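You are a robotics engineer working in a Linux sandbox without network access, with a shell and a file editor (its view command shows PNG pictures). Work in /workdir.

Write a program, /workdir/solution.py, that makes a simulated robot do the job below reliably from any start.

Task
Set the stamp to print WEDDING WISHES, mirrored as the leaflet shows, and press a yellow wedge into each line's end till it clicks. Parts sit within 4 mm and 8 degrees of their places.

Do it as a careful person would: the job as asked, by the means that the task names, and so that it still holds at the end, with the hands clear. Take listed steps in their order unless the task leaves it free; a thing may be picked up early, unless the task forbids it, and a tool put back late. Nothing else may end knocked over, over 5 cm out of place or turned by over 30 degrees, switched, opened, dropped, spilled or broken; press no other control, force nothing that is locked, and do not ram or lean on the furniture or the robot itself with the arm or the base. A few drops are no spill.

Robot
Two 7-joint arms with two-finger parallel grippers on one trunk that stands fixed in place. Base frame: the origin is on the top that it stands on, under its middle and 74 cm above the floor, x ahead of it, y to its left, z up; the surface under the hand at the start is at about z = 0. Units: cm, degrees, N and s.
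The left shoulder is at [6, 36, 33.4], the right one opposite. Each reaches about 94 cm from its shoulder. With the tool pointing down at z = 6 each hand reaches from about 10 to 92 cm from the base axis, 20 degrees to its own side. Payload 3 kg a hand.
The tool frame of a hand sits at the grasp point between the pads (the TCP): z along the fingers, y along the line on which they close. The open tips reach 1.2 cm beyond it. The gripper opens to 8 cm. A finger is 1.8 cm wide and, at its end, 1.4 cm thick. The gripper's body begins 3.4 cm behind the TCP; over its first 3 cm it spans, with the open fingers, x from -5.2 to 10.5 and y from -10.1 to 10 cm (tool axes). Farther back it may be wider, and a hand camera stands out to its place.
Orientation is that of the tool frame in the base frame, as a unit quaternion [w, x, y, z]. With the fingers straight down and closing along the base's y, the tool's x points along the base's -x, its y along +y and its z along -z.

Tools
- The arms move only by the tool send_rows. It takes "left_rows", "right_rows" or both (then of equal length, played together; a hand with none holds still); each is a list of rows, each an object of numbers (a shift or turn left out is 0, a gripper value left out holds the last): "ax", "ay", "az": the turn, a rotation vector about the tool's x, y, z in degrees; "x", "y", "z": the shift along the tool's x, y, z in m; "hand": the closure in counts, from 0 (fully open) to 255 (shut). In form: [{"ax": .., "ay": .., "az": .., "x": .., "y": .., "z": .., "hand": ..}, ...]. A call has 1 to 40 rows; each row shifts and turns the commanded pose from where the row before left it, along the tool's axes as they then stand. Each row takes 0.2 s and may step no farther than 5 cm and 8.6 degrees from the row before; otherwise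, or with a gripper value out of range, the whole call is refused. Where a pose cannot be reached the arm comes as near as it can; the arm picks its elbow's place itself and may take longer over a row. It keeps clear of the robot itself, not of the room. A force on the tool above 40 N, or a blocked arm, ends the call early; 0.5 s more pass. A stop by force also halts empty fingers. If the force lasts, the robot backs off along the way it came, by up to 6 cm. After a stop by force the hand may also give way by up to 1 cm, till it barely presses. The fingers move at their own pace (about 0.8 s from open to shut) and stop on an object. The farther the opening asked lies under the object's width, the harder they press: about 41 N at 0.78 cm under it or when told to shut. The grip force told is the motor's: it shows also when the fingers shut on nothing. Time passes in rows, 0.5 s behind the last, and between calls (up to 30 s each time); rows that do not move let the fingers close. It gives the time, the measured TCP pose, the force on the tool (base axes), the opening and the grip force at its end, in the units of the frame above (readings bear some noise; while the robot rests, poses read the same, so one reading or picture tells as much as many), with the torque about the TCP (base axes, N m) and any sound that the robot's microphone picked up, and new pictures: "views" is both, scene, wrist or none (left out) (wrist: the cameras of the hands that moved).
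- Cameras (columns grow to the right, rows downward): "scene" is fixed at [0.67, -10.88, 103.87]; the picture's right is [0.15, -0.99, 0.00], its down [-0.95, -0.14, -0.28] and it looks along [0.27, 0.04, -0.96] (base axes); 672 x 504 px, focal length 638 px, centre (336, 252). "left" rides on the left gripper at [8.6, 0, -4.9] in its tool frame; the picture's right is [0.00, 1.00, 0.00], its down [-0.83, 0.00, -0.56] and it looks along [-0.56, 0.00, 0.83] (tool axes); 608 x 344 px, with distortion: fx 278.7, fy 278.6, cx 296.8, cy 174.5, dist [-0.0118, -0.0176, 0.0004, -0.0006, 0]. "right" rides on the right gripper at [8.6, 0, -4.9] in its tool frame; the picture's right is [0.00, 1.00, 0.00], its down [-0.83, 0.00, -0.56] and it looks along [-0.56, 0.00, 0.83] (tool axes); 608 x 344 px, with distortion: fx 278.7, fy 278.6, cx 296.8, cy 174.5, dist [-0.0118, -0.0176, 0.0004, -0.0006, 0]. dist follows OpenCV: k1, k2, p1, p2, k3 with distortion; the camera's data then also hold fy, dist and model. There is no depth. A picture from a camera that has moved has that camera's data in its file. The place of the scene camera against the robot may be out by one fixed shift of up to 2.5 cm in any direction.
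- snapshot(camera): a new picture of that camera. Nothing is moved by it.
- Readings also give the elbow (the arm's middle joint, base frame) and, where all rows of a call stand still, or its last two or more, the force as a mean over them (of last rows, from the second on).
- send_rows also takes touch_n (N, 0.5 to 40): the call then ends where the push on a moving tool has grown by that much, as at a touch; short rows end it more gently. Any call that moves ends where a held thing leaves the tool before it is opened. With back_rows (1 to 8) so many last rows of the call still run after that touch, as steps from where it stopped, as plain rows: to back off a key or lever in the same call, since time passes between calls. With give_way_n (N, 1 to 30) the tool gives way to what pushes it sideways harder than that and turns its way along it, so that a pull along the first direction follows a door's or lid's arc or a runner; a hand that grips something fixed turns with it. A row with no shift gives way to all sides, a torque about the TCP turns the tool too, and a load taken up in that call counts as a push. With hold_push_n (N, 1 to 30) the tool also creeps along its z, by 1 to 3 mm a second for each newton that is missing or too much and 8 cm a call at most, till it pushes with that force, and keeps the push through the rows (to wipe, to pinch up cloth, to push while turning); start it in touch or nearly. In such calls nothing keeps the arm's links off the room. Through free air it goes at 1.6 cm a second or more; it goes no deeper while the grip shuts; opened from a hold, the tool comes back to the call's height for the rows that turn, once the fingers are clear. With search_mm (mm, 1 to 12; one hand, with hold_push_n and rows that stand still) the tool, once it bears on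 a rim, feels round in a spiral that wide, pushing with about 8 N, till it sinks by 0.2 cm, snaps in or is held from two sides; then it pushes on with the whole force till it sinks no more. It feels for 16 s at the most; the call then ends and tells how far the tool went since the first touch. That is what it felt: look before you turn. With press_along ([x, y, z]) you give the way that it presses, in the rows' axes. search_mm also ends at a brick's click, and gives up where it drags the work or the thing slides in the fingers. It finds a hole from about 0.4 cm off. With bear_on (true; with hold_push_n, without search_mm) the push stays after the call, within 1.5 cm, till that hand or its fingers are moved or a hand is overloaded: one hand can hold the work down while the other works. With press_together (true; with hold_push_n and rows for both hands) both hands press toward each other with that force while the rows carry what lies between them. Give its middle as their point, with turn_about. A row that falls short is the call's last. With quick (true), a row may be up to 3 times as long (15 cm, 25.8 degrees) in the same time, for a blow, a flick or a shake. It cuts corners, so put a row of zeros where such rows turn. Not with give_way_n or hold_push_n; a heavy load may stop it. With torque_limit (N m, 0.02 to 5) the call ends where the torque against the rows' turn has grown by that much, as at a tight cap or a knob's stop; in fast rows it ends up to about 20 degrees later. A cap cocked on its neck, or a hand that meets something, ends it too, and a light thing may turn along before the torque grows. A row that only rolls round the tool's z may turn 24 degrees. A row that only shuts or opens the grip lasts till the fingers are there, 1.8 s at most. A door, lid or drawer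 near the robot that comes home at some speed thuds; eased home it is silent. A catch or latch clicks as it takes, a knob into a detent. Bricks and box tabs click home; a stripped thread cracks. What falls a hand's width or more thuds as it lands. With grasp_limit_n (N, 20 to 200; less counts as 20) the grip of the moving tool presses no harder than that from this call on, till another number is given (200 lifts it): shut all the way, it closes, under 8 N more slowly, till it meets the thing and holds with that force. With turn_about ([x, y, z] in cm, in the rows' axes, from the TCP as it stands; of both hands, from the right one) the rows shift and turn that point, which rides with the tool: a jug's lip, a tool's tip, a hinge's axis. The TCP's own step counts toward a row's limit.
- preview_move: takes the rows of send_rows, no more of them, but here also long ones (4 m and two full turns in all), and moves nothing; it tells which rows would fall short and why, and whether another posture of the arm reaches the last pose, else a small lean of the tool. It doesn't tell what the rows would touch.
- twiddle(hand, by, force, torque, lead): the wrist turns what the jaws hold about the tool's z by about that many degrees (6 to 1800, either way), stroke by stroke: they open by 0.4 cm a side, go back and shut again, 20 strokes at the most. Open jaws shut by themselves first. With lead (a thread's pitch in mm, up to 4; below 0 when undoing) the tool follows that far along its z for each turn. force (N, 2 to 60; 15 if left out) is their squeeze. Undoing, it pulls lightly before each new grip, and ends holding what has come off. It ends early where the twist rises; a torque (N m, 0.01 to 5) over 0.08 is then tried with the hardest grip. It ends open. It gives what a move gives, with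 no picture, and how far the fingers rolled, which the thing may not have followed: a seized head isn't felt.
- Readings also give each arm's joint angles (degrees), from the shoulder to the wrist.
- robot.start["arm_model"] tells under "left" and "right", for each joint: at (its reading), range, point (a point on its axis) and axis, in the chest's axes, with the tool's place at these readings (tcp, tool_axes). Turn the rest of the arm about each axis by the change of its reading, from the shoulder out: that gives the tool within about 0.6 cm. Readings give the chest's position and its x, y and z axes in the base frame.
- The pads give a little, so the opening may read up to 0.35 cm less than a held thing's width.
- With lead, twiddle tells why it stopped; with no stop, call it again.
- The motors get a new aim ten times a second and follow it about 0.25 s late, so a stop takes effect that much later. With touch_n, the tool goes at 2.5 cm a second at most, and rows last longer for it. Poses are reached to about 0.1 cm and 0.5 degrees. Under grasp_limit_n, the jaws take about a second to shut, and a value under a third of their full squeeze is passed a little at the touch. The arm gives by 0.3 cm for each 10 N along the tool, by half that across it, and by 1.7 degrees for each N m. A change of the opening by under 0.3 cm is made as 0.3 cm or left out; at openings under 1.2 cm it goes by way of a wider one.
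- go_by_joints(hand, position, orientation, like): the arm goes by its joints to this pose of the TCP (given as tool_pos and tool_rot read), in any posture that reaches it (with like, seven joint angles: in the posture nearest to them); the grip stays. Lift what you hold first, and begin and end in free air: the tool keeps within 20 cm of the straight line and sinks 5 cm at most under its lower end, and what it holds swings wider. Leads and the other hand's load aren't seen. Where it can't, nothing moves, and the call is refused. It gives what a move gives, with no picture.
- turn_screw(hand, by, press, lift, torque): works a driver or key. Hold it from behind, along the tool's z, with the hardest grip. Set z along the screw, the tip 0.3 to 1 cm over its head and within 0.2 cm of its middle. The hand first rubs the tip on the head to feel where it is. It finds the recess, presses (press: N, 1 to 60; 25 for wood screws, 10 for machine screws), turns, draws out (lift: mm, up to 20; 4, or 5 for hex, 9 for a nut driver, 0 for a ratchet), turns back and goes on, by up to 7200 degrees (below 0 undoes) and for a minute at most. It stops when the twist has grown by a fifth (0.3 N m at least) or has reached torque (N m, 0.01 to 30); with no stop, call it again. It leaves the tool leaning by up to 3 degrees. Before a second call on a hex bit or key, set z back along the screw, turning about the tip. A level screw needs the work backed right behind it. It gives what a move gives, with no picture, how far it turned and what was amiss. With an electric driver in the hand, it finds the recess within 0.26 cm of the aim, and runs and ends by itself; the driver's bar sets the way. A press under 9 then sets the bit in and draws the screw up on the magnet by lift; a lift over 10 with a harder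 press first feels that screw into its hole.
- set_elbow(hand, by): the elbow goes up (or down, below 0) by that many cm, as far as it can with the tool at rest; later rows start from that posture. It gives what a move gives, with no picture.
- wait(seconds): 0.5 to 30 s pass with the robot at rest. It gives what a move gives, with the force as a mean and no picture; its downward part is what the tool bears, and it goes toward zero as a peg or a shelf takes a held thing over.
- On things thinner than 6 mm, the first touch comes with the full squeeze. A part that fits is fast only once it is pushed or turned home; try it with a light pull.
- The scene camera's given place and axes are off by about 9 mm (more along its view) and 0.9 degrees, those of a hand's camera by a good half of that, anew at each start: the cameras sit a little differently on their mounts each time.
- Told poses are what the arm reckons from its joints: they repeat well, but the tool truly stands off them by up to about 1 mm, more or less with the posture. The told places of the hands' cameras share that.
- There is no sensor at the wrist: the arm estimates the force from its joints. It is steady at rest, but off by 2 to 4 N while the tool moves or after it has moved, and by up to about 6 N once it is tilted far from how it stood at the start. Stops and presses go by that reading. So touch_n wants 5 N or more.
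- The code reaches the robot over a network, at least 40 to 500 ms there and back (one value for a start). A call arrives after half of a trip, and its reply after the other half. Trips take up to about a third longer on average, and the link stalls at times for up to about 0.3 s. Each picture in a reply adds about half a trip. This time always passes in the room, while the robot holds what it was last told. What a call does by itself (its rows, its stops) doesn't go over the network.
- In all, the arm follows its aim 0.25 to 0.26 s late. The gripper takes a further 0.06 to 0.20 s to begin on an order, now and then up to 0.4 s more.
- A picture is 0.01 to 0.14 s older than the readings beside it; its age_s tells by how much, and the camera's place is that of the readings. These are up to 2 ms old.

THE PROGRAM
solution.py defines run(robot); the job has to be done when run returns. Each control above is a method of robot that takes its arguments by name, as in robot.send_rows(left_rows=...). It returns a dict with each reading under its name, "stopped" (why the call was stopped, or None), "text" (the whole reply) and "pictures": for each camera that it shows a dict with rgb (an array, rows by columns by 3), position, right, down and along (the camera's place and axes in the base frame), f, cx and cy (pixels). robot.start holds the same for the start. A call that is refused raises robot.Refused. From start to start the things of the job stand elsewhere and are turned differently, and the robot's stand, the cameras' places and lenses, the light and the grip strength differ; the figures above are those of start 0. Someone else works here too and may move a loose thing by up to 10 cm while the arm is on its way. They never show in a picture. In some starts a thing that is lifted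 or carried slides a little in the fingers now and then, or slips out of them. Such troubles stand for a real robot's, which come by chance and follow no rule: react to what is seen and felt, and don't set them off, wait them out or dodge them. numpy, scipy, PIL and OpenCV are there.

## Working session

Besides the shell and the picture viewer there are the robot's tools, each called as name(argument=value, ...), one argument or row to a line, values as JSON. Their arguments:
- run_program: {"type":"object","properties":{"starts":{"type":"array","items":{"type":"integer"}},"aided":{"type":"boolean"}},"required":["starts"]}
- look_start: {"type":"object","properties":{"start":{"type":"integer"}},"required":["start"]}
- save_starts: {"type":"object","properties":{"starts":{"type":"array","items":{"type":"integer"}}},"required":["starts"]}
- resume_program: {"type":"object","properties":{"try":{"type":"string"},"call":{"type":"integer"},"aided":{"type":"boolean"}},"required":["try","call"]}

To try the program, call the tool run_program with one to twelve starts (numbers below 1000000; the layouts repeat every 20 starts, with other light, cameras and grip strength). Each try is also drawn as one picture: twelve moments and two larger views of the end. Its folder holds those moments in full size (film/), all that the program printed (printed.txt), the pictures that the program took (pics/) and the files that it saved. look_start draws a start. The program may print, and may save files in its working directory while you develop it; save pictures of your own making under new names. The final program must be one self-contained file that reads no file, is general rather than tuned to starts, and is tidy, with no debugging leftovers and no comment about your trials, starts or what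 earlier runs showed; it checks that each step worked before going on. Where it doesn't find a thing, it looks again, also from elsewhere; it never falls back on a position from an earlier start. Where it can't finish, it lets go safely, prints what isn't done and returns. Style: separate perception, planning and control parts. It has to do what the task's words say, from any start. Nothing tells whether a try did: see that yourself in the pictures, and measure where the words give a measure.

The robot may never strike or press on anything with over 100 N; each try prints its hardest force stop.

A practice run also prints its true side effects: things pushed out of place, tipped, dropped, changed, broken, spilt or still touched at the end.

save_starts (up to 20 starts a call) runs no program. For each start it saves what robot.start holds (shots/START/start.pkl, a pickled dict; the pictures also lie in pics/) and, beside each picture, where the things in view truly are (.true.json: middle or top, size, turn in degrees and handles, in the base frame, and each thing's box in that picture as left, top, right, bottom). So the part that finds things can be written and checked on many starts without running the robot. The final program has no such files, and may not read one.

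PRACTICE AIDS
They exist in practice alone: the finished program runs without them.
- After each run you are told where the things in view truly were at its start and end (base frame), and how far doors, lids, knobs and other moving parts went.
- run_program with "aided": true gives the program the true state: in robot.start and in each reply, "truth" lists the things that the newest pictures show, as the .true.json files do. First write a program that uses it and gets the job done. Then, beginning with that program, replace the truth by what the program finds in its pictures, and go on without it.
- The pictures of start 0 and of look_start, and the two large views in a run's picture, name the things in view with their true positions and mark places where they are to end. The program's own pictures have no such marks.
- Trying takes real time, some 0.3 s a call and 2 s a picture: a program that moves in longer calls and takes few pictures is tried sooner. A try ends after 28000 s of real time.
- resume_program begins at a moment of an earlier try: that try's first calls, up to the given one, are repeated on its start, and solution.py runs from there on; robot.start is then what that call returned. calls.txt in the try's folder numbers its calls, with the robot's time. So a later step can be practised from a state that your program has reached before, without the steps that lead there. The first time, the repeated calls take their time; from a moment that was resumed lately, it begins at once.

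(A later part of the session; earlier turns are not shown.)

View /workdir/tmp/g.png

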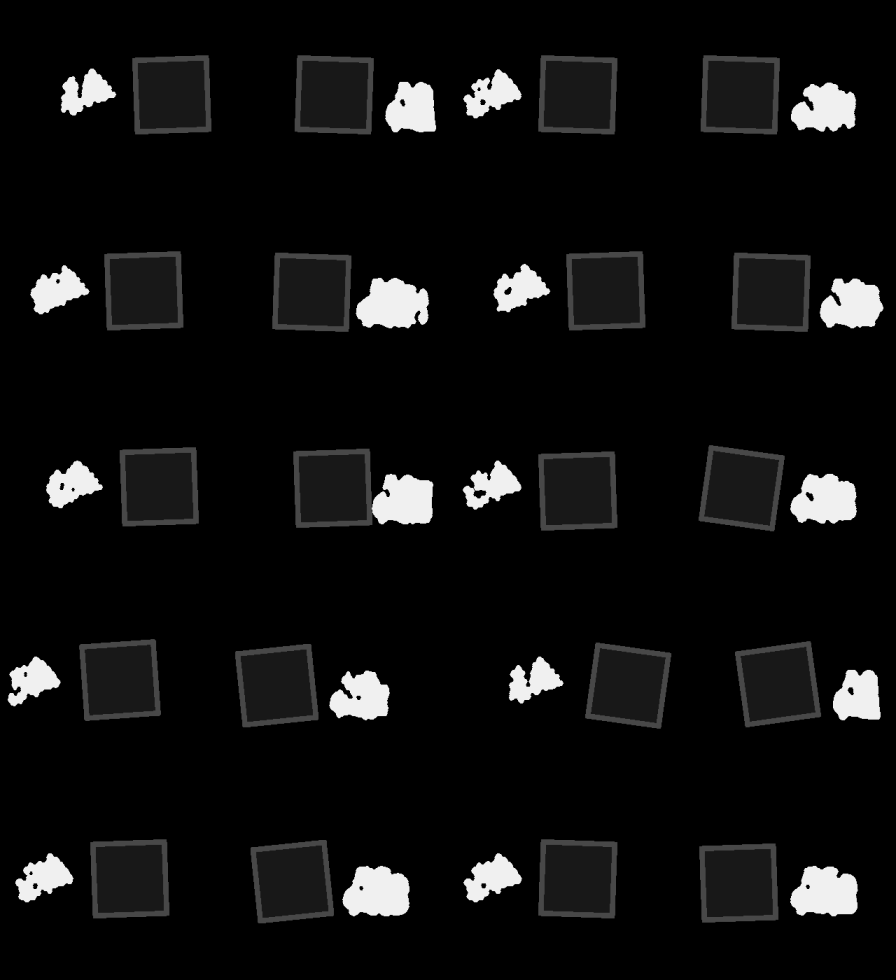

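```bash
cd /workdir && wc -l src/* && cat src/10_basics.py src/20_view.py src/25_fit.py
```

```text
  134 src/10_basics.py
  128 src/20_view.py
   47 src/25_fit.py
  153 src/30_holder.py
   17 src/35_font.py
  139 src/40_parts.py
   36 src/45_boxes.py
  118 src/50_scene.py
   95 src/55_find.py
  867 total
"""Sets the greeting stamp to WEDDING WISHES and locks both lines with their wedges.

Units are cm, degrees, N and s. A pose is a 4 x 4 matrix in the robot's base frame.
The file has four parts: geometry, perception, planning and control.
"""
import itertools
from dataclasses import dataclass, field
from functools import cached_property

import cv2
import numpy as np
from scipy.optimize import least_squares
from scipy.spatial.transform import Rotation

# =====================================================================================
# Geometry: poses and the shapes of the things
# =====================================================================================

UP = np.array([0.0, 0.0, 1.0])
CORNER_SIGNS = np.array(list(itertools.product((-1.0, 1.0), repeat=3)))

# Holder frame: origin under its middle, x toward the lines' first letters, y toward the top line.
HOLDER_SIZE = np.array([17.03, 8.83, 2.7])
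GROOVE_WIDTH = 2.28
GROOVE_FLOOR = 1.8
LINES = (("WEDDING", 2.055, 14.05), ("WISHES", -2.055, 12.23))  # word, groove's y and length

# Part frame: origin in its middle, x along the line, y toward the letter's top, z out of the type.
WEDGE = "wedge"
BLOCK_SIZE = np.array([1.8, 2.2, 2.2])
WEDGE_SIZE = np.array([1.2, 2.2, 1.8])
RELIEF = 0.18  # the red type stands this far proud of the wood
TRAY_SIZE = np.array([26.2, 26.2, 99.0])
TRAY_FLOOR = 0.4
TRAY_RIM = 1.2
CLOTH_HEIGHT = 4.0


def pose(position=(0, 0, 0), turn=(0, 0, 0)):
    """The pose with this position and this rotation vector."""
    result = np.eye(4)
    result[:3, :3] = cv2.Rodrigues(np.radians(np.asarray(turn, float)))[0]
    result[:3, 3] = position
    return result


def flat_pose(position, yaw):
    return pose(position, (0, 0, yaw))


def shifted(frame, shift):
    """The frame moved along the base's axes."""
    return pose(shift) @ frame


def inverse(frame):
    result = np.eye(4)
    result[:3, :3] = frame[:3, :3].T
    result[:3, 3] = -frame[:3, :3].T @ frame[:3, 3]
    return result


def transform(frame, points):
    return np.asarray(points, float) @ frame[:3, :3].T + frame[:3, 3]


def turn_of(frame):
    return Rotation.from_matrix(frame[:3, :3]).as_rotvec(degrees=True)


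def yaw_of(frame):
    return np.degrees(np.arctan2(frame[1, 0], frame[0, 0]))


def lean_of(frame):
    """The angle between the frame's z and the vertical."""
    return np.degrees(np.arccos(np.clip(frame[2, 2], -1, 1)))


def wrap(angle):
    return (angle + 180.0) % 360.0 - 180.0


def heading(angle):
    return np.array([np.cos(np.radians(angle)), np.sin(np.radians(angle)), 0.0])


def unit(vectors):
    return vectors / np.maximum(np.linalg.norm(vectors, axis=-1, keepdims=True), 1e-9)


def gap(a, b):
    """The level distance between two poses."""
    return float(np.linalg.norm(a[:2, 3] - b[:2, 3]))


def size_of(kind):
    return WEDGE_SIZE if kind == WEDGE else BLOCK_SIZE


def corners(frame, size):
    return transform(frame, CORNER_SIGNS * size / 2)


def box_distance(points, frame, size):
    """Distances of points from a box, below zero inside it."""
    beyond = np.abs(transform(inverse(frame), points)) - size / 2
    return np.linalg.norm(np.maximum(beyond, 0), axis=-1) + np.minimum(beyond.max(-1), 0)


def finger_corners(opening, side):
    """The corners of one finger in the tool frame, as two convex pieces."""
    sections = ((1.2, 0.9, 0.0, 1.4), (-0.9, 0.95, 0.0, 1.6), (-3.4, 1.1, 1.0, 2.8))
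    rings = [[(x, side * (opening / 2 + y), z) for x in (-half, half) for y in (inner, outer)]
             for z, half, inner, outer in sections]
    return [np.array(rings[0] + rings[1]), np.array(rings[1] + rings[2])]


@dataclass(eq=False)
class Part:
    """A letter block or a wedge. Its kind is None while no letter on it has been seen."""
    kind: str
    pose: np.ndarray
    score: float = 0.0

    @property
    def size(self):
        return size_of(self.kind)

    @property
    def upright(self):
        return self.kind is not None and lean_of(self.pose) < 8


# =====================================================================================
# Perception
# =====================================================================================

class Lens:
    """A hand camera's optics, and the correction of its told place on the hand."""

    def __init__(self, picture):
        self.focal = np.array([picture["f"], picture.get("fy", picture["f"])])
        self.centre = np.array([picture["cx"], picture["cy"]])
        self.dist = np.asarray(picture.get("dist", np.zeros(5)), float)
        self.correction = np.eye(4)
        self.floor = 0.0  # the table's height as this arm reckons it
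        rows, columns = picture["rgb"].shape[:2]
        pixels = np.stack(np.meshgrid(np.arange(columns), np.arange(rows)), -1).astype(float)
        matrix = np.array([[self.focal[0], 0, self.centre[0]],
                           [0, self.focal[1], self.centre[1]], [0, 0, 1]])
        flat = cv2.undistortPoints(pixels.reshape(-1, 1, 2), matrix, self.dist)
        self.rays = np.dstack([flat.reshape(rows, columns, 2), np.ones((rows, columns))])

    def project(self, points):
        """Pixels of points in the camera's frame; those out of its field land far outside."""
        depth = np.maximum(points[..., 2], 0.3)
        x, y = points[..., 0] / depth, points[..., 1] / depth
        k1, k2, p1, p2, k3 = self.dist
        r2 = np.minimum(x * x + y * y, 2.0)
        radial = 1 + r2 * (k1 + r2 * (k2 + r2 * k3))
        x, y = (x * radial + 2 * p1 * x * y + p2 * (r2 + 2 * x * x),
                y * radial + p1 * (r2 + 2 * y * y) + 2 * p2 * x * y)
        return np.stack([x, y], -1) * self.focal + self.centre


def sample(image, pixels):
    """The image's values at pixels of any shape, zero outside it."""
    flat = np.clip(pixels, -1e4, 1e4).reshape(-1, 2).astype(np.float32)
    padded = np.pad(flat, ((0, -len(flat) % 256 + 256), (0, 0))).reshape(-1, 256, 2)
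    values = cv2.remap(image, padded[..., 0], padded[..., 1], cv2.INTER_LINEAR)
    return values.reshape(-1, *image.shape[2:])[:len(flat)].reshape(
        *pixels.shape[:-1], *image.shape[2:])


class View:
    """One picture of a hand camera, with the state of that hand."""

    def __init__(self, picture, lens, tool, opening):
        self.lens, self.tool, self.opening = lens, tool, opening
        self.rgb = cv2.GaussianBlur(picture["rgb"].astype(np.float32), (0, 0), 0.6)
        axes = np.array([picture["right"], picture["down"], picture["along"]], float).T
        self.told = pose(picture["position"], Rotation.from_matrix(axes).as_rotvec(degrees=True))
        self.held = None  # the corners of what the fingers hold, in the tool frame

    @property
    def camera(self):
        return self.told @ self.lens.correction

    @property
    def eye(self):
        return self.camera[:3, 3]

    @cached_property
    def redness(self):
        red, green, _ = cv2.split(self.rgb)
        return (red - green) / (red + green + 20)

    @cached_property
    def yellowness(self):
        red, green, blue = cv2.split(self.rgb)
        warm = np.minimum(red, green)
        return (warm - blue) / (warm + blue + 20)

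    def project(self, points):
        return self.lens.project(transform(inverse(self.camera), points))

    def on_level(self, pixel, height):
        """The point at this height that the pixel shows."""
        ray = self.camera[:3, :3] @ self.lens.rays[int(round(pixel[1])), int(round(pixel[0]))]
        return self.eye + ray * (height - self.eye[2]) / min(ray[2], -1e-3)

    def free_mask(self, solids=(), margin=3, with_held=True):
        """One where neither the hand, nor what it holds, nor the given convex solids show."""
        pieces = finger_corners(self.opening, 1) + finger_corners(self.opening, -1)
        if with_held and self.held is not None:
            pieces.append(self.held)
        hidden = np.zeros(self.rgb.shape[:2], np.uint8)
        for solid in [transform(self.tool, piece) for piece in pieces] + list(solids):
            if transform(inverse(self.camera), solid)[:, 2].min() > 0.5:
                outline = np.clip(self.project(solid), -3000, 3000).round().astype(np.int32)
                cv2.fillConvexPoly(hidden, cv2.convexHull(outline), 1)
        hidden[[0, -1]] = hidden[:, [0, -1]] = 1
        hidden = cv2.dilate(hidden, np.ones((2 * margin + 1, 2 * margin + 1), np.uint8))
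        return 1 - hidden.astype(np.float32)


class Plan:
    """A level grid on which pictures are laid out as if seen from straight above."""

    def __init__(self, low, high, height, scale):
        self.low, self.scale = np.asarray(low, float), scale
        x, y = np.meshgrid(np.arange(low[0], high[0], 1 / scale),
                           np.arange(low[1], high[1], 1 / scale))
        self.points = np.dstack([x, y, np.full(x.shape, float(height))])

    def draw(self, view, image):
        """The image on the grid, and where the view has a free sight of the grid."""
        pixels = view.project(self.points)
        return sample(image, pixels), sample(view.free_mask(), pixels) > 0.99

    def blend(self, views, feature):
        """The mean of a feature over all views, and where any of them sees the grid."""
        drawn = [self.draw(view, feature(view)) for view in views]
        count = sum(seen.astype(np.float32) for _, seen in drawn)
        return sum(image * seen for image, seen in drawn) / np.maximum(count, 1), count > 0


def find_rectangle(plan, image, size, yaws, allowed=1.0):
    """The level pose at which a rectangle stands out most from its surround, and by how much."""
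    reach = np.ceil(np.linalg.norm(size) / 2 + 2.5)
    offsets = Plan((-reach, -reach), (reach + 0.1, reach + 0.1), 0, plan.scale).points
    scores = []
    for yaw in yaws:
        depth = box_distance(offsets, flat_pose((0, 0, 0), yaw), np.array([*size, 99]))
        inside, around = depth < 0, (depth > 0.3) & (depth < 2.2)
        kernel = inside / inside.sum() - around / around.sum()
        scores.append(allowed * cv2.filter2D(image, -1, kernel, borderType=cv2.BORDER_REPLICATE))
    k, row, column = np.unravel_index(np.argmax(scores), np.shape(scores))
    return flat_pose(plan.points[row, column] * [1, 1, 0], yaws[k]), scores[k][row, column]


# ---- Fitting poses ----

def soften(errors):
    """Shrinks large errors, so that their squares add up to a Cauchy loss."""
    return np.sign(errors) * np.sqrt(np.log1p(errors ** 2))


def gauss_newton(errors, x, steps, rounds=8):
    """Minimises the sum of squared errors, with derivatives taken over the given steps."""
    now = errors(x)
    for _ in range(rounds):
        slopes = np.array([(errors(x + step) - now) / step.sum() for step in np.diag(steps)]).T
        change = -np.linalg.lstsq(slopes, now, rcond=None)[0]
        for share in (1.0, 0.4, 0.1):
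            then = errors(x + share * change)
            if then @ then < now @ now:
                break
        else:
            return x
        x, now = x + share * change, then
        if np.all(np.abs(share * change) < 0.15 * steps):
            break
    return x


class Freedom:
    """The ways in which a pose may differ from a guess: spread tells how far, for three shifts
    and three turns along the axes of a frame (the base's if none); zero holds that one fixed."""

    def __init__(self, guess, spread, axes=None):
        self.free = np.flatnonzero(spread)
        self.spread = np.asarray(spread, float)[self.free]
        self.steps = np.array([0.03, 0.03, 0.03, 1.0, 1.0, 1.0])[self.free]
        self.pivot = pose(guess[:3, 3], (0, 0, 0) if axes is None else turn_of(axes))
        self.local = inverse(self.pivot) @ guess
        self.start = np.zeros(len(self.free))

    def __call__(self, x):
        full = np.zeros(6)
        full[self.free] = x
        return self.pivot @ pose(full[:3], full[3:]) @ self.local

    def solve(self, errors, x):
        """The values at which the errors of the pose, and its difference, are least."""
        return gauss_newton(lambda x: np.r_[errors(self(x)), x / self.spread], x, self.steps)
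```

```bash
cd /workdir && cat src/30_holder.py src/40_parts.py
```

```text
# ---- The holder, by its edges ----

@dataclass
class Edges:
    """Sample points on a thing's edges in its own frame, each with the edge's direction and
    the direction across it in which the brightness falls (if polar) or merely changes."""
    points: np.ndarray
    along: np.ndarray
    across: np.ndarray
    polar: np.ndarray

    def __getitem__(self, chosen):
        return Edges(self.points[chosen], self.along[chosen], self.across[chosen],
                     self.polar[chosen])


def match_edges(view, frame, edges, free, reach):
    """Looks across each edge for its best place within so many pixels. Gives the edges' points,
    the pixels found, the normals in the picture, and the share of edges that were found."""
    def pixels(points):
        return view.project(transform(frame, points))

    at = pixels(edges.points)
    tangent = unit(pixels(edges.points + 0.01 * edges.along) - at)
    normal = np.c_[-tangent[:, 1], tangent[:, 0]]
    normal *= np.sign(((pixels(edges.points + 0.01 * edges.across) - at) * normal).sum(1))[:, None]
    steps = np.arange(-reach - 1, reach + 1.01, 0.5)
    track = at[:, None] + steps[:, None] * normal[:, None]
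    profile = np.log(np.mean([sample(view.rgb, track + k * tangent[:, None])
                              for k in (-2, -1, 0, 1, 2)], 0) + 25)
    linear = np.exp(profile)
    change = (linear[:, 4:] - linear[:, :-4]) / linear.mean((1, 2), keepdims=True)
    strength = np.where(edges.polar[:, None], -change.sum(-1) / 1.7, np.linalg.norm(change, axis=-1))
    strength *= sample(free, track[:, 2:-2]) > 0.99
    best, rows = strength.argmax(1), np.arange(len(at))
    inner = best.clip(1, strength.shape[1] - 2)
    before, peak, after = (strength[rows, inner + k] for k in (-1, 0, 1))
    offset = steps[inner + 2] + 0.25 * (before - after) / np.minimum(before - 2 * peak + after, -1e-6)
    visible = sample(free, at) > 0.99
    found = visible & (best == inner) & (peak > 0.06) & (before != 0) & (after != 0)
    matched = (at + offset[:, None] * normal)[found]
    return edges.points[found], matched, normal[found], int(visible.sum())


def holder_edges(holder, eye):
    """The edges of the holder's top that show sharply from this eye point."""
    rows = []
    rims = [(0.0, HOLDER_SIZE[:2], 1.1, 1)]
    rims += [(y, np.array([length, GROOVE_WIDTH]), 0.3, -1) for _, y, length in LINES]
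    for y, size, corner, outward in rims:
        for axis, side in itertools.product((0, 1), (-1, 1)):
            span = size[1 - axis] / 2 - corner
            normal, along = side * np.eye(3)[axis], np.eye(3)[1 - axis]
            for t in np.linspace(-span, span, int(span * 3) + 3):
                point = np.array([0, y, HOLDER_SIZE[2]]) + normal * size[axis] / 2 + along * t
                rows.append((*point, *along, *(normal * outward), outward))
    rows = np.array(rows)
    points, across, outer = rows[:, :3], rows[:, 6:9], rows[:, 9] > 0
    facing = (unit(transform(inverse(holder), eye) - points) * across).sum(1)
    wall_shows = facing > 0.12
    return Edges(points, rows[:, 3:6], across, wall_shows)[wall_shows | outer & (facing < -0.03)]


def match_holder(view, holder, contents, reach):
    solids = [corners(holder @ part.pose, part.size + 0.1) for part in contents]
    return match_edges(view, holder, holder_edges(holder, view.eye), view.free_mask(solids), reach)


def edge_errors(views, frame, matches):
    """How many pixels the edges of a thing at this pose lie off those that were found."""
    return np.concatenate([((view.project(transform(frame, points)) - pixels) * normals).sum(1)
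                           for view, (points, pixels, normals, _) in zip(views, matches)])


def agreement(views, frame, matches, within=0.9):
    agreeing = np.sum(np.abs(edge_errors(views, frame, matches)) < within)
    return agreeing / max(sum(match[3] for match in matches), 1)


def fit_holder(views, guess, contents=(), slack=0.03, level=3.0, reaches=(12, 8, 5, 3, 2.5)):
    """Fits the holder's pose to its edges. Gives the pose and the share of edges that agree.
    It may be off by level along the table, and by slack out of its plane."""
    freedom = Freedom(guess, (level, level, slack, 3 * slack, 3 * slack, 7 * level))
    x = freedom.start
    for reach in reaches:
        matches = [match_holder(view, freedom(x), contents, reach) for view in views]
        if sum(len(match[0]) for match in matches) < 20:
            return guess, 0.0
        x = freedom.solve(lambda frame: soften(edge_errors(views, frame, matches) / max(0.4, reach / 5)), x)
    return freedom(x), agreement(views, freedom(x), matches)


def seek_holder(views, guess, contents=(), slack=0.03):
    """Fits the holder from ever farther starts round the guess, till one fits well."""
    best = (guess, 0.0)
    for start in sorted(itertools.product((-1.8, -0.9, 0, 0.9, 1.8), repeat=2), key=np.linalg.norm):
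        fit = fit_holder(views, guess @ pose((*start, 0)), contents, slack)
        best = fit if fit[1] > best[1] else best
        if best[1] > 0.85:
            break
    return best


def pinkness(view):
    """High on the holder's red-brown wood, low on the table, the mat and the trays."""
    red, green, blue = cv2.split(view.rgb)
    tint = (red - green) / (red + green + 20) - 0.6 * (green - blue) / (green + blue + 20)
    return np.clip(tint, -0.03, 0.12)


def views_of(views, holder):
    """The views that show most of the holder, those with the fullest sight first."""
    top = transform(holder, Plan(-HOLDER_SIZE / 2, HOLDER_SIZE / 2, HOLDER_SIZE[2], 1).points)
    shares = [sample(view.free_mask(), view.project(top)).mean() for view in views]
    order = np.argsort([0.003 * np.linalg.norm(view.eye - holder[:3, 3]) - share
                        for view, share in zip(views, shares)])
    return [views[k] for k in order if shares[k] > 0.6]


def find_holder(views, leaflet, contents=(), slack=0.5):
    """Searches the views for the holder. Gives its pose, or None."""
    plan = Plan((2, -50), (62, 50), HOLDER_SIZE[2], 2)
    image, seen = plan.blend(views, pinkness)
    image[~seen] = 0.02
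    allowed = leaflet.distance(plan.points * [1, 1, 0]) > 3.5
    guess, _ = find_rectangle(plan, image, HOLDER_SIZE[:2], np.arange(0, 180, 4), allowed)
    showing = views_of(views, guess)[:1]
    if not showing:
        return None
    holder, share = max((seek_holder(showing, guess @ flat_pose((0, 0, 0), flip), contents, slack)
                         for flip in (0, 180)), key=lambda fit: fit[1])
    return flat_pose(holder[:3, 3] * [1, 1, 0], yaw_of(holder)) if share > 0.6 else None


def calibrate(views, holder):
    """Corrects the place of one hand's camera from its views of the holder.
    Gives the holder's pose, and the share of edges that agree in each view."""
    lens = views[0].lens
    matches = [match_holder(view, seek_holder([view], holder, slack=1.0)[0], (), 2.5) for view in views]

    def placed(x):
        lens.correction = pose(x[:3], x[3:6])
        return holder @ pose(x[6:9], (0, 0, x[9]))

    x = np.zeros(10)
    for scale in (10.0, 2.0, 0.7):
        x = least_squares(lambda x: np.r_[edge_errors(views, placed(x), matches), x[:6] * scale], x,
                          loss="cauchy", f_scale=scale).x
    holder = placed(x)
    lens.floor = holder[2, 3]
    return holder, [agreement([view], holder, [match], 2.5) for view, match in zip(views, matches)]


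REVERSIBLE = ("H", "I", "N", "S", WEDGE)  # these are the same after half a turn
GLYPH_SCALE, GLYPH_REACH = 40, 2.5


def glyph_distances(strokes):
    """A map of the distance from the type's outline, below zero on the type."""
    grid = Plan((-GLYPH_REACH,) * 2, (GLYPH_REACH,) * 2, 0, GLYPH_SCALE).points[..., :2]
    nearest = np.full(grid.shape[:2], np.inf)
    for stroke in map(np.array, strokes):
        for start, run in zip(stroke, np.diff(stroke, axis=0)):
            share = np.clip((grid - start) @ run / (run @ run), 0, 1)
            nearest = np.minimum(nearest, np.linalg.norm(grid - start - share[..., None] * run, axis=-1))
    return (nearest - STROKE_WIDTH / 2).astype(np.float32)


GLYPHS = {letter: glyph_distances(strokes) for letter, strokes in STROKES.items()}
WEDGE_TAPER = 0.1
WEDGE_OUTLINE = np.array([(x * (0.6 - narrowing), y * 1.1, z) for x in (-1, 1) for y in (-1, 1)
                          for z, narrowing in ((0.9, 0), (-0.4, 0), (-0.9, WEDGE_TAPER))])


def glyph_at(letter, places):
    pixels = ((np.clip(places, -2.4, 2.4) + GLYPH_REACH) * GLYPH_SCALE).astype(np.float32)
    return cv2.remap(GLYPHS[letter], pixels[..., 0], pixels[..., 1], cv2.INTER_LINEAR)


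def standardise(values, weights):
    values = (values - np.sum(values * weights ** 2) / np.sum(weights ** 2)) * weights
    return values.ravel() / (np.linalg.norm(values) + 1e-6)


class Patch:
    """The piece of a view round a part's coloured area: the red type, or the whole wedge."""

    def __init__(self, view, kind, frame, solids=(), held=False):
        self.view, self.kind, self.to_camera = view, kind, inverse(view.camera)
        wedge = kind == WEDGE
        area = (corners(frame, WEDGE_SIZE + 0.7) if wedge
                else corners(frame @ pose((0, 0, 1.0)), np.array([1.8, 2.2, RELIEF])))
        facing = unit(view.eye - area.mean(0)) @ frame[:3, 2]
        self.scale = view.lens.focal[0] / np.linalg.norm(view.eye - area.mean(0))
        outline = np.clip(view.project(area), -3000, 3000).round().astype(np.int32)
        region = cv2.fillConvexPoly(np.zeros(view.rgb.shape[:2], np.uint8), cv2.convexHull(outline), 1)
        weights = region * view.free_mask(solids, 1 if held else 3, not held)
        whole = max(cv2.contourArea(cv2.convexHull(outline)), 40)
        self.usable = weights.sum() > (0.3 if held else 0.7) * whole and (wedge or facing > 0.2)
        if self.usable:
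            left, top, width, height = cv2.boundingRect(cv2.dilate(region, np.ones((7, 7), np.uint8)))
            self.window = np.s_[top:top + height, left:left + width]
            self.weights, self.rays = weights[self.window], view.lens.rays[self.window]
            self.colour = (np.clip(view.yellowness[self.window], -0.05, 0.3) if wedge
                           else np.maximum(view.redness[self.window], 0.08))
            self.wanted = standardise(self.colour, self.weights)

    def draw(self, frame):
        """How much of each pixel the colour covers with the part at this pose."""
        local = self.to_camera @ frame
        if self.kind == WEDGE:
            outline = transform(local, WEDGE_OUTLINE)
            outline = (outline[:, :2] / outline[:, 2:]).astype(np.float32)
            outline = cv2.convexHull(outline)[:, 0]
            inward = unit(np.roll(outline, -1, 0) - outline) @ [[0, 1], [-1, 0]]
            depth = (self.rays[..., :2] @ inward.T - (outline * inward).sum(1)).min(-1)
            depth *= self.view.lens.focal[0]
        else:
            eye, rays = inverse(local)[:3, 3], self.rays @ local[:3, :3]
            slopes = rays[..., :2] / np.minimum(rays[..., 2:], -1e-3)
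            levels = BLOCK_SIZE[2] / 2 - RELIEF * np.array([0, 0.45, 0.9])
            depth = -self.scale * np.min([glyph_at(self.kind, eye[:2] + slopes * (level - eye[2]))
                                          for level in levels], 0)
        return cv2.GaussianBlur(np.clip(0.5 + depth / 1.5, 0, 1), (0, 0), 1.0)

    def errors(self, frame):
        return standardise(self.draw(frame), self.weights) - self.wanted

    def score(self, frame):
        """The correlation with the picture; zero where the colours are not those of a part."""
        cover = self.draw(frame)
        on, off = (cover > 0.6) & (self.weights > 0), (cover < 0.2) & (self.weights > 0)
        if min(on.sum(), off.sum()) < 8 or self.colour[on].mean() - self.colour[off].mean() < 0.09:
            return 0.0
        _, green, blue = self.view.rgb[self.window][off].mean(0)
        if self.kind != WEDGE and green - blue < 0.045 * (green + blue):
            return 0.0
        return float(standardise(cover, self.weights) @ self.wanted)


def fit_part(views, kind, guess, spread, solids=(), held=False, axes=None):
    """Fits a part's pose to the views. Gives a Part with its score."""
    freedom = Freedom(guess, spread, axes)
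    x, patches = freedom.start, []
    for _ in range(2):
        patches = [Patch(view, kind, freedom(x), solids, held) for view in views]
        patches = [patch for patch in patches if patch.usable]
        if not patches:
            return Part(kind, guess, 0.0)
        x = freedom.solve(lambda frame: np.concatenate([20 * p.errors(frame) for p in patches]), x)
    return Part(kind, freedom(x), float(np.mean([patch.score(freedom(x)) for patch in patches])))


def turned_glyphs():
    """Every letter at every tenth degree, as rows to correlate a 2.6 cm wide patch with."""
    grid = Plan((-1.3, -1.3), (1.31, 1.31), 0, 10).points
    disc = (np.linalg.norm(grid, axis=-1) < 1.25).astype(float)
    names = [(letter, yaw) for letter in GLYPHS
             for yaw in range(0, 180 if letter in REVERSIBLE else 360, 10)]
    drawn = [glyph_at(letter, transform(flat_pose((0, 0, 0), -yaw), grid)[..., :2]) for letter, yaw in names]
    rows = [standardise(cv2.GaussianBlur(np.clip(0.5 - 10 * d, 0, 1), (0, 0), 1.0), disc) for d in drawn]
    return grid, disc, names, np.array(rows)


GLYPH_GRID, GLYPH_DISC, GLYPH_NAMES, GLYPH_ROWS = turned_glyphs()


def guess_letters(view, face, reach=0.3):
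    """The likeliest letters on a face (a frame at the type's level), as (score, letter, pose)."""
    shifts = Plan((-reach, -reach), (reach + 0.01, reach + 0.01), 0, 10).points.reshape(-1, 3)
    pixels = view.project(transform(face, GLYPH_GRID + shifts[:, None, None]))
    patches = sample(np.maximum(view.redness, 0.12), pixels)
    scores = np.array([standardise(patch, GLYPH_DISC) for patch in patches]) @ GLYPH_ROWS.T
    guesses = {}
    for k in np.argsort(scores.max(0)):
        letter, yaw = GLYPH_NAMES[k]
        middle = shifts[scores[:, k].argmax()] - UP * (BLOCK_SIZE[2] - RELIEF) / 2
        guesses[letter] = (scores[:, k].max(), letter, face @ flat_pose(middle, yaw))
    return sorted(guesses.values(), key=lambda guess: -guess[0])


def colour_spots(view, excess, height, least):
    """Points at the given height round which the view shows a part-sized spot of a colour."""
    reach = 1.25 * (view.eye[2] - height) + 3
    plan = Plan(view.eye - reach, view.eye + reach, height, 5)
    image, seen = plan.draw(view, excess)
    image = image * seen
    near = cv2.GaussianBlur(image, (0, 0), 0.8 * plan.scale)
    peaks = (near == cv2.dilate(near, np.ones((9, 9), np.uint8))) & (near > least)
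    return plan.points[peaks & (np.linalg.norm((plan.points - view.eye)[..., :2], axis=-1) < reach)]
```

```bash
cd /workdir && cat src/45_boxes.py src/50_scene.py src/55_find.py
```

```text
# ---- Parts that don't show their type, by their edges ----

def box_edges(kind, eye):
    """The edges of a part's body that show from an eye point in its own frame."""
    size = size_of(kind) - (kind != WEDGE) * RELIEF * UP
    centre = (size - size_of(kind)) / 2
    rows, axes = [], np.eye(3)
    for axis, first, second in itertools.product(range(3), (-1, 1), (-1, 1)):
        a, b = first * axes[(axis + 1) % 3], second * axes[(axis + 2) % 3]
        middle = centre + (a + b) * size / 2
        sight = unit(eye - middle)
        facing = sorted([sight @ a, sight @ b])
        if facing[1] > 0.2 and not -0.03 < facing[0] < 0.2:
            for t in np.linspace(-0.32, 0.32, 5) * size[axis]:
                rows.append((*(middle + t * axes[axis]), *axes[axis], *np.cross(axes[axis], sight)))
    rows = np.array(rows).reshape(-1, 9)
    if kind == WEDGE:
        rows[:, 0] *= np.interp(rows[:, 2], (-0.9, -0.4), (1 - WEDGE_TAPER / 0.6, 1))
    return Edges(rows[:, :3], rows[:, 3:6], rows[:, 6:], np.zeros(len(rows), bool))


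def fit_box(views, kind, guess, spread, solids=(), held=False, axes=None, reaches=(4, 3, 2)):
    """Fits a part to its edges. Gives a Part whose score is the share of edges that agree."""
    freedom = Freedom(guess, spread, axes)
    masks = [view.free_mask(solids, 1 if held else 3, not held) for view in views]
    x = freedom.start
    for reach in reaches:
        frame = freedom(x)
        matches = [match_edges(view, frame, box_edges(kind, transform(inverse(frame), view.eye)), mask, reach)
                   for view, mask in zip(views, masks)]
        if sum(len(match[0]) for match in matches) < 8:
            return Part(kind, guess, 0.0)
        x = freedom.solve(lambda frame: soften(edge_errors(views, frame, matches) / 0.6), x)
    return Part(kind, freedom(x), agreement(views, freedom(x), matches, 0.8))


# ---- What the hands have to keep clear of ----

@dataclass
class Leaflet:
    """Its frame lies in the middle of its foot, with x pointing away from the robot."""
    frame: np.ndarray
    width: float = 42.0
    HEIGHT = 26.5
    LEAN = 26.8

    def distance(self, points):
        """Distances from the leaflet and the space under it."""
        x, y, z = np.moveaxis(transform(inverse(self.frame), points), -1, 0)
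        front = z * np.sin(np.radians(self.LEAN)) - x * np.cos(np.radians(self.LEAN))
        return np.maximum(np.maximum(front, np.abs(y) - self.width / 2), z - self.HEIGHT)


def find_leaflet(views):
    """Finds the line where the table's wood gives way to the leaflet's white foot, or None."""
    plan = Plan((34, -64), (68, 64), 0.2, 4)
    votes, count = 0, 0
    for view in views:
        image, seen = plan.draw(view, view.rgb + 10)
        red, green, blue = cv2.split(image + 1e-3)
        warmth = (red - blue) / (red + blue)
        white = (np.abs(warmth) < 0.13) & (np.abs(1 - (red + blue) / (2 * green)) < 0.07)
        foot = white & (np.roll(warmth, 5, 1) > warmth + 0.06)
        seen &= np.roll(seen, 5, 1)
        foot = cv2.dilate((foot & seen).astype(np.uint8), np.ones((1, 5), np.uint8))
        votes, count = votes + np.where(foot, 1.0, -0.3) * seen, count + seen
    votes = (votes / np.maximum(count, 1)).astype(np.float32)
    best, frame = 12.0 * plan.scale, None
    across = np.arange(-21 * plan.scale, 21 * plan.scale + 1)
    for yaw in range(-20, 21):
        kernel = np.zeros((len(across), 65), np.float32)
        kernel[np.arange(len(across)), 32 - np.round(across * np.tan(np.radians(yaw))).astype(int)] = 1
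        scores = cv2.filter2D(votes, -1, kernel, borderType=cv2.BORDER_CONSTANT)
        if scores.max() > best:
            best = scores.max()
            frame = flat_pose(plan.points[scores >= 0.97 * best].mean(0) - [0.5, 0, 0.2], yaw)
    return None if frame is None else Leaflet(frame)


def find_trays(views):
    """The poses of the blue and the green tray, as far as they show."""
    def blue(view):
        return (view.rgb[..., 2] > 1.1 * view.rgb[..., 1]).astype(np.float32)

    def light_green(view):
        red, green, blue = cv2.split(view.rgb)
        return ((green > 1.08 * red) & (green > 1.08 * blue) & (red > 0.8 * blue)).astype(np.float32)

    plan = Plan((2, -70), (66, 70), TRAY_RIM, 2)
    fits = [find_rectangle(plan, plan.blend(views, colour)[0], TRAY_SIZE[:2], np.arange(-44, 46, 2))
            for colour in (blue, light_green)]
    return [frame for frame, contrast in fits if contrast > 0.35]


def find_cloths(views, plan, leaflet):
    """Where on the plan a chequered napkin or a yellow rag lies."""
    def gaudy(view):
        return ((view.redness > 0.3) | (view.yellowness > 0.33)).astype(np.float32)

    marked = (plan.blend(views, gaudy)[0] > 0.4) & (leaflet.distance(plan.points * [1, 1, 0]) > 1)
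    disc = [cv2.getStructuringElement(cv2.MORPH_ELLIPSE, (int(cm * plan.scale) | 1,) * 2) for cm in (2.5, 6, 1.5)]
    joined = cv2.morphologyEx(marked.astype(np.uint8), cv2.MORPH_CLOSE, disc[0])
    _, labels = cv2.connectedComponents(joined)
    broad = np.unique(labels[cv2.erode(joined, disc[1], borderValue=0) > 0])
    return cv2.dilate(np.isin(labels, broad).astype(np.uint8), disc[2]) > 0


class Scene:
    """What is known of the table. Loose parts are in the base frame, seated ones in the holder's."""

    def __init__(self):
        self.leaflet = Leaflet(flat_pose((45, 0, 0), 0), 80)  # a wide berth till it has been seen
        self.holder = None
        self.loose, self.seated = [], {}
        self.plan = Plan((0, -80), (70, 80), 2.0, 4)
        self.levels = np.zeros(self.plan.points.shape[:2], np.float32)  # what a part would stand on
        self.heights = self.levels.copy()  # with the trays' rims and the cloths

    def map_table(self, views):
        self.levels[:], self.heights[:] = 0, 0
        for tray in find_trays(views):
            depth = box_distance(self.plan.points, tray, TRAY_SIZE)
            self.levels[depth < 0] = self.heights[depth < 0] = TRAY_FLOOR
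            self.heights[(depth > -1.3) & (depth < 0.6)] = TRAY_RIM
        self.heights[find_cloths(views, self.plan, self.leaflet)] = CLOTH_HEIGHT

    def look_up(self, grid, points):
        cells = np.rint((points[..., :2] - self.plan.low) * self.plan.scale).astype(int)
        return grid[cells[..., 1].clip(0, grid.shape[0] - 1), cells[..., 0].clip(0, grid.shape[1] - 1)]

    def from_holder(self, points):
        """Level distances from the holder's outline."""
        if self.holder is None:
            return np.full(np.shape(points)[:-1], np.inf)
        return box_distance(points, self.holder, HOLDER_SIZE * [1, 1, 99])

    def height_at(self, points):
        return np.maximum(self.look_up(self.heights, points), HOLDER_SIZE[2] * (self.from_holder(points) < 0.2))

    def levels_at(self, point):
        """The heights on which a part at this place may stand."""
        if self.from_holder(point) < 0:
            return [GROOVE_FLOOR, HOLDER_SIZE[2], GROOVE_FLOOR + BLOCK_SIZE[2]]
        return [float(self.look_up(self.levels, point))]

    def may_hold_part(self, point):
        return (self.leaflet.distance(point * [1, 1, 0]) > 0.5
                and self.look_up(self.heights, point) < CLOTH_HEIGHT
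                and all(np.linalg.norm(part.pose[:2, 3] - point[:2]) > 1.0 for part in self.seated_parts()))

    def seated_parts(self):
        return [Part(part.kind, self.holder @ part.pose) for part in self.seated.values()]


# ---- Finding the parts ----

LEVEL_FREEDOM = (1, 1, 0, 0, 0, 20)


def face_colour(view, frame, size):
    """The mean colour of the middle of a box's upper face."""
    points = transform(frame, CORNER_SIGNS * size * 0.22) * [1, 1, 0]
    top = corners(frame, size)[:, 2].max()
    return sample(view.rgb, view.project(points + top * UP)).mean(0)


def is_yellow(colour):
    red, green, blue = colour
    return blue < 0.64 * green and 0.97 * green < red < 1.45 * green


def letter_at(view, spot, solids=()):
    """The upright block whose type lies about at this point."""
    guesses = guess_letters(view, pose(spot))
    fits = [fit_part([view], letter, frame, LEVEL_FREEDOM, solids)
            for score, letter, frame in guesses[:2] if score > max(0.6, guesses[0][0] - 0.12)]
    return max((part for part in fits if part.score > 0.92), key=lambda part: part.score, default=None)


def refine_wedge(view, guess, spread=LEVEL_FREEDOM, solids=()):
    """Fits a wedge by its colour, then by its edges. Gives None where that is no wedge."""
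    rough = fit_part([view], WEDGE, guess, LEVEL_FREEDOM, solids)
    fine = fit_box([view], WEDGE, rough.pose, spread, solids, reaches=(3, 2.5, 2))
    if rough.score > 0.7 and fine.score > 0.65 and is_yellow(face_colour(view, fine.pose, WEDGE_SIZE)):
        return Part(WEDGE, fine.pose, (rough.score + fine.score) / 2)
    return None


def wedge_at(view, spot, solids=()):
    """The upright wedge whose middle lies about at this point."""
    patch = Patch(view, WEDGE, pose(spot), solids)
    if not patch.usable:
        return None
    score, yaw = max((patch.score(flat_pose(spot, yaw)), yaw) for yaw in range(0, 180, 15))
    return refine_wedge(view, flat_pose(spot, yaw), solids=solids) if score > 0.5 else None


def upright_parts(view, scene):
    """The loose upright parts that one view shows on the table and the trays."""
    found, floor = [], view.lens.floor
    searches = ((letter_at, np.clip(view.redness - 0.22, 0, 0.3), 0.008, BLOCK_SIZE[2] - RELIEF / 2),
                (wedge_at, np.clip(view.yellowness - 0.2, 0, 0.1), 0.012, WEDGE_SIZE[2] / 2))
    for identify, excess, least, rise in searches:
        for spot in colour_spots(view, excess, floor + rise + TRAY_FLOOR / 2, least):
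            clear = all(np.linalg.norm(part.pose[:2, 3] - spot[:2]) > 2 for part in found)
            if clear and scene.may_hold_part(spot) and scene.from_holder(spot) > 0.5:
                height = floor + rise + scene.levels_at(spot)[0]
                spot = spot + (view.eye - spot) * (height - spot[2]) / (view.eye[2] - spot[2])
                part = identify(view, spot)
                found += [part] if part else []
    return found


def merge_sightings(parts):
    """Keeps the best of the sightings at each place."""
    merged = []
    for part in sorted(parts, key=lambda part: (part.kind == WEDGE, -part.score)):
        if all(gap(part.pose, other.pose) > 1.5 for other in merged):
            merged.append(part)
    return merged


def locate_upright(view, part, scene):
    """Measures anew an upright part that should be near where it was. Gives None if it isn't."""
    solids = [corners(other.pose, other.size) for other in scene.loose + scene.seated_parts()
              if other is not part and gap(other.pose, part.pose) > 1.5]
    solids = [solid for solid in solids
              if np.linalg.norm(solid.mean(0) - view.eye) < np.linalg.norm(part.pose[:3, 3] - view.eye)]
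    level = flat_pose(part.pose[:3, 3], yaw_of(part.pose))
    if part.kind == WEDGE:
        return refine_wedge(view, level, solids=solids)
    found = letter_at(view, level[:3, 3] + UP * (BLOCK_SIZE[2] - RELIEF) / 2, solids)
    return found if found and found.kind == part.kind else None


def locate_held(view, part):
    """Measures how a part that is held upright lies in the fingers. Gives it in the tool frame."""
    spread, fits = (0.4, 0.1, 0.3, 0.3, 8, 1), []
    for x, z in sorted(itertools.product((0, -0.35, 0.35), (0, -0.3, 0.3)), key=np.linalg.norm):
        guess = view.tool @ pose((x, 0, z)) @ part.pose
        fit = fit_part([view], part.kind, guess, spread, held=True, axes=view.tool)
        if part.kind == WEDGE:
            fit = fit_box([view], WEDGE, guess, spread, held=True, axes=view.tool, reaches=(6, 4, 2.5))
        fits.append(Part(part.kind, inverse(view.tool) @ fit.pose, fit.score))
        if fit.score > (0.75 if part.kind == WEDGE else 0.95):
            break
    return max(fits, key=lambda fit: fit.score)
```

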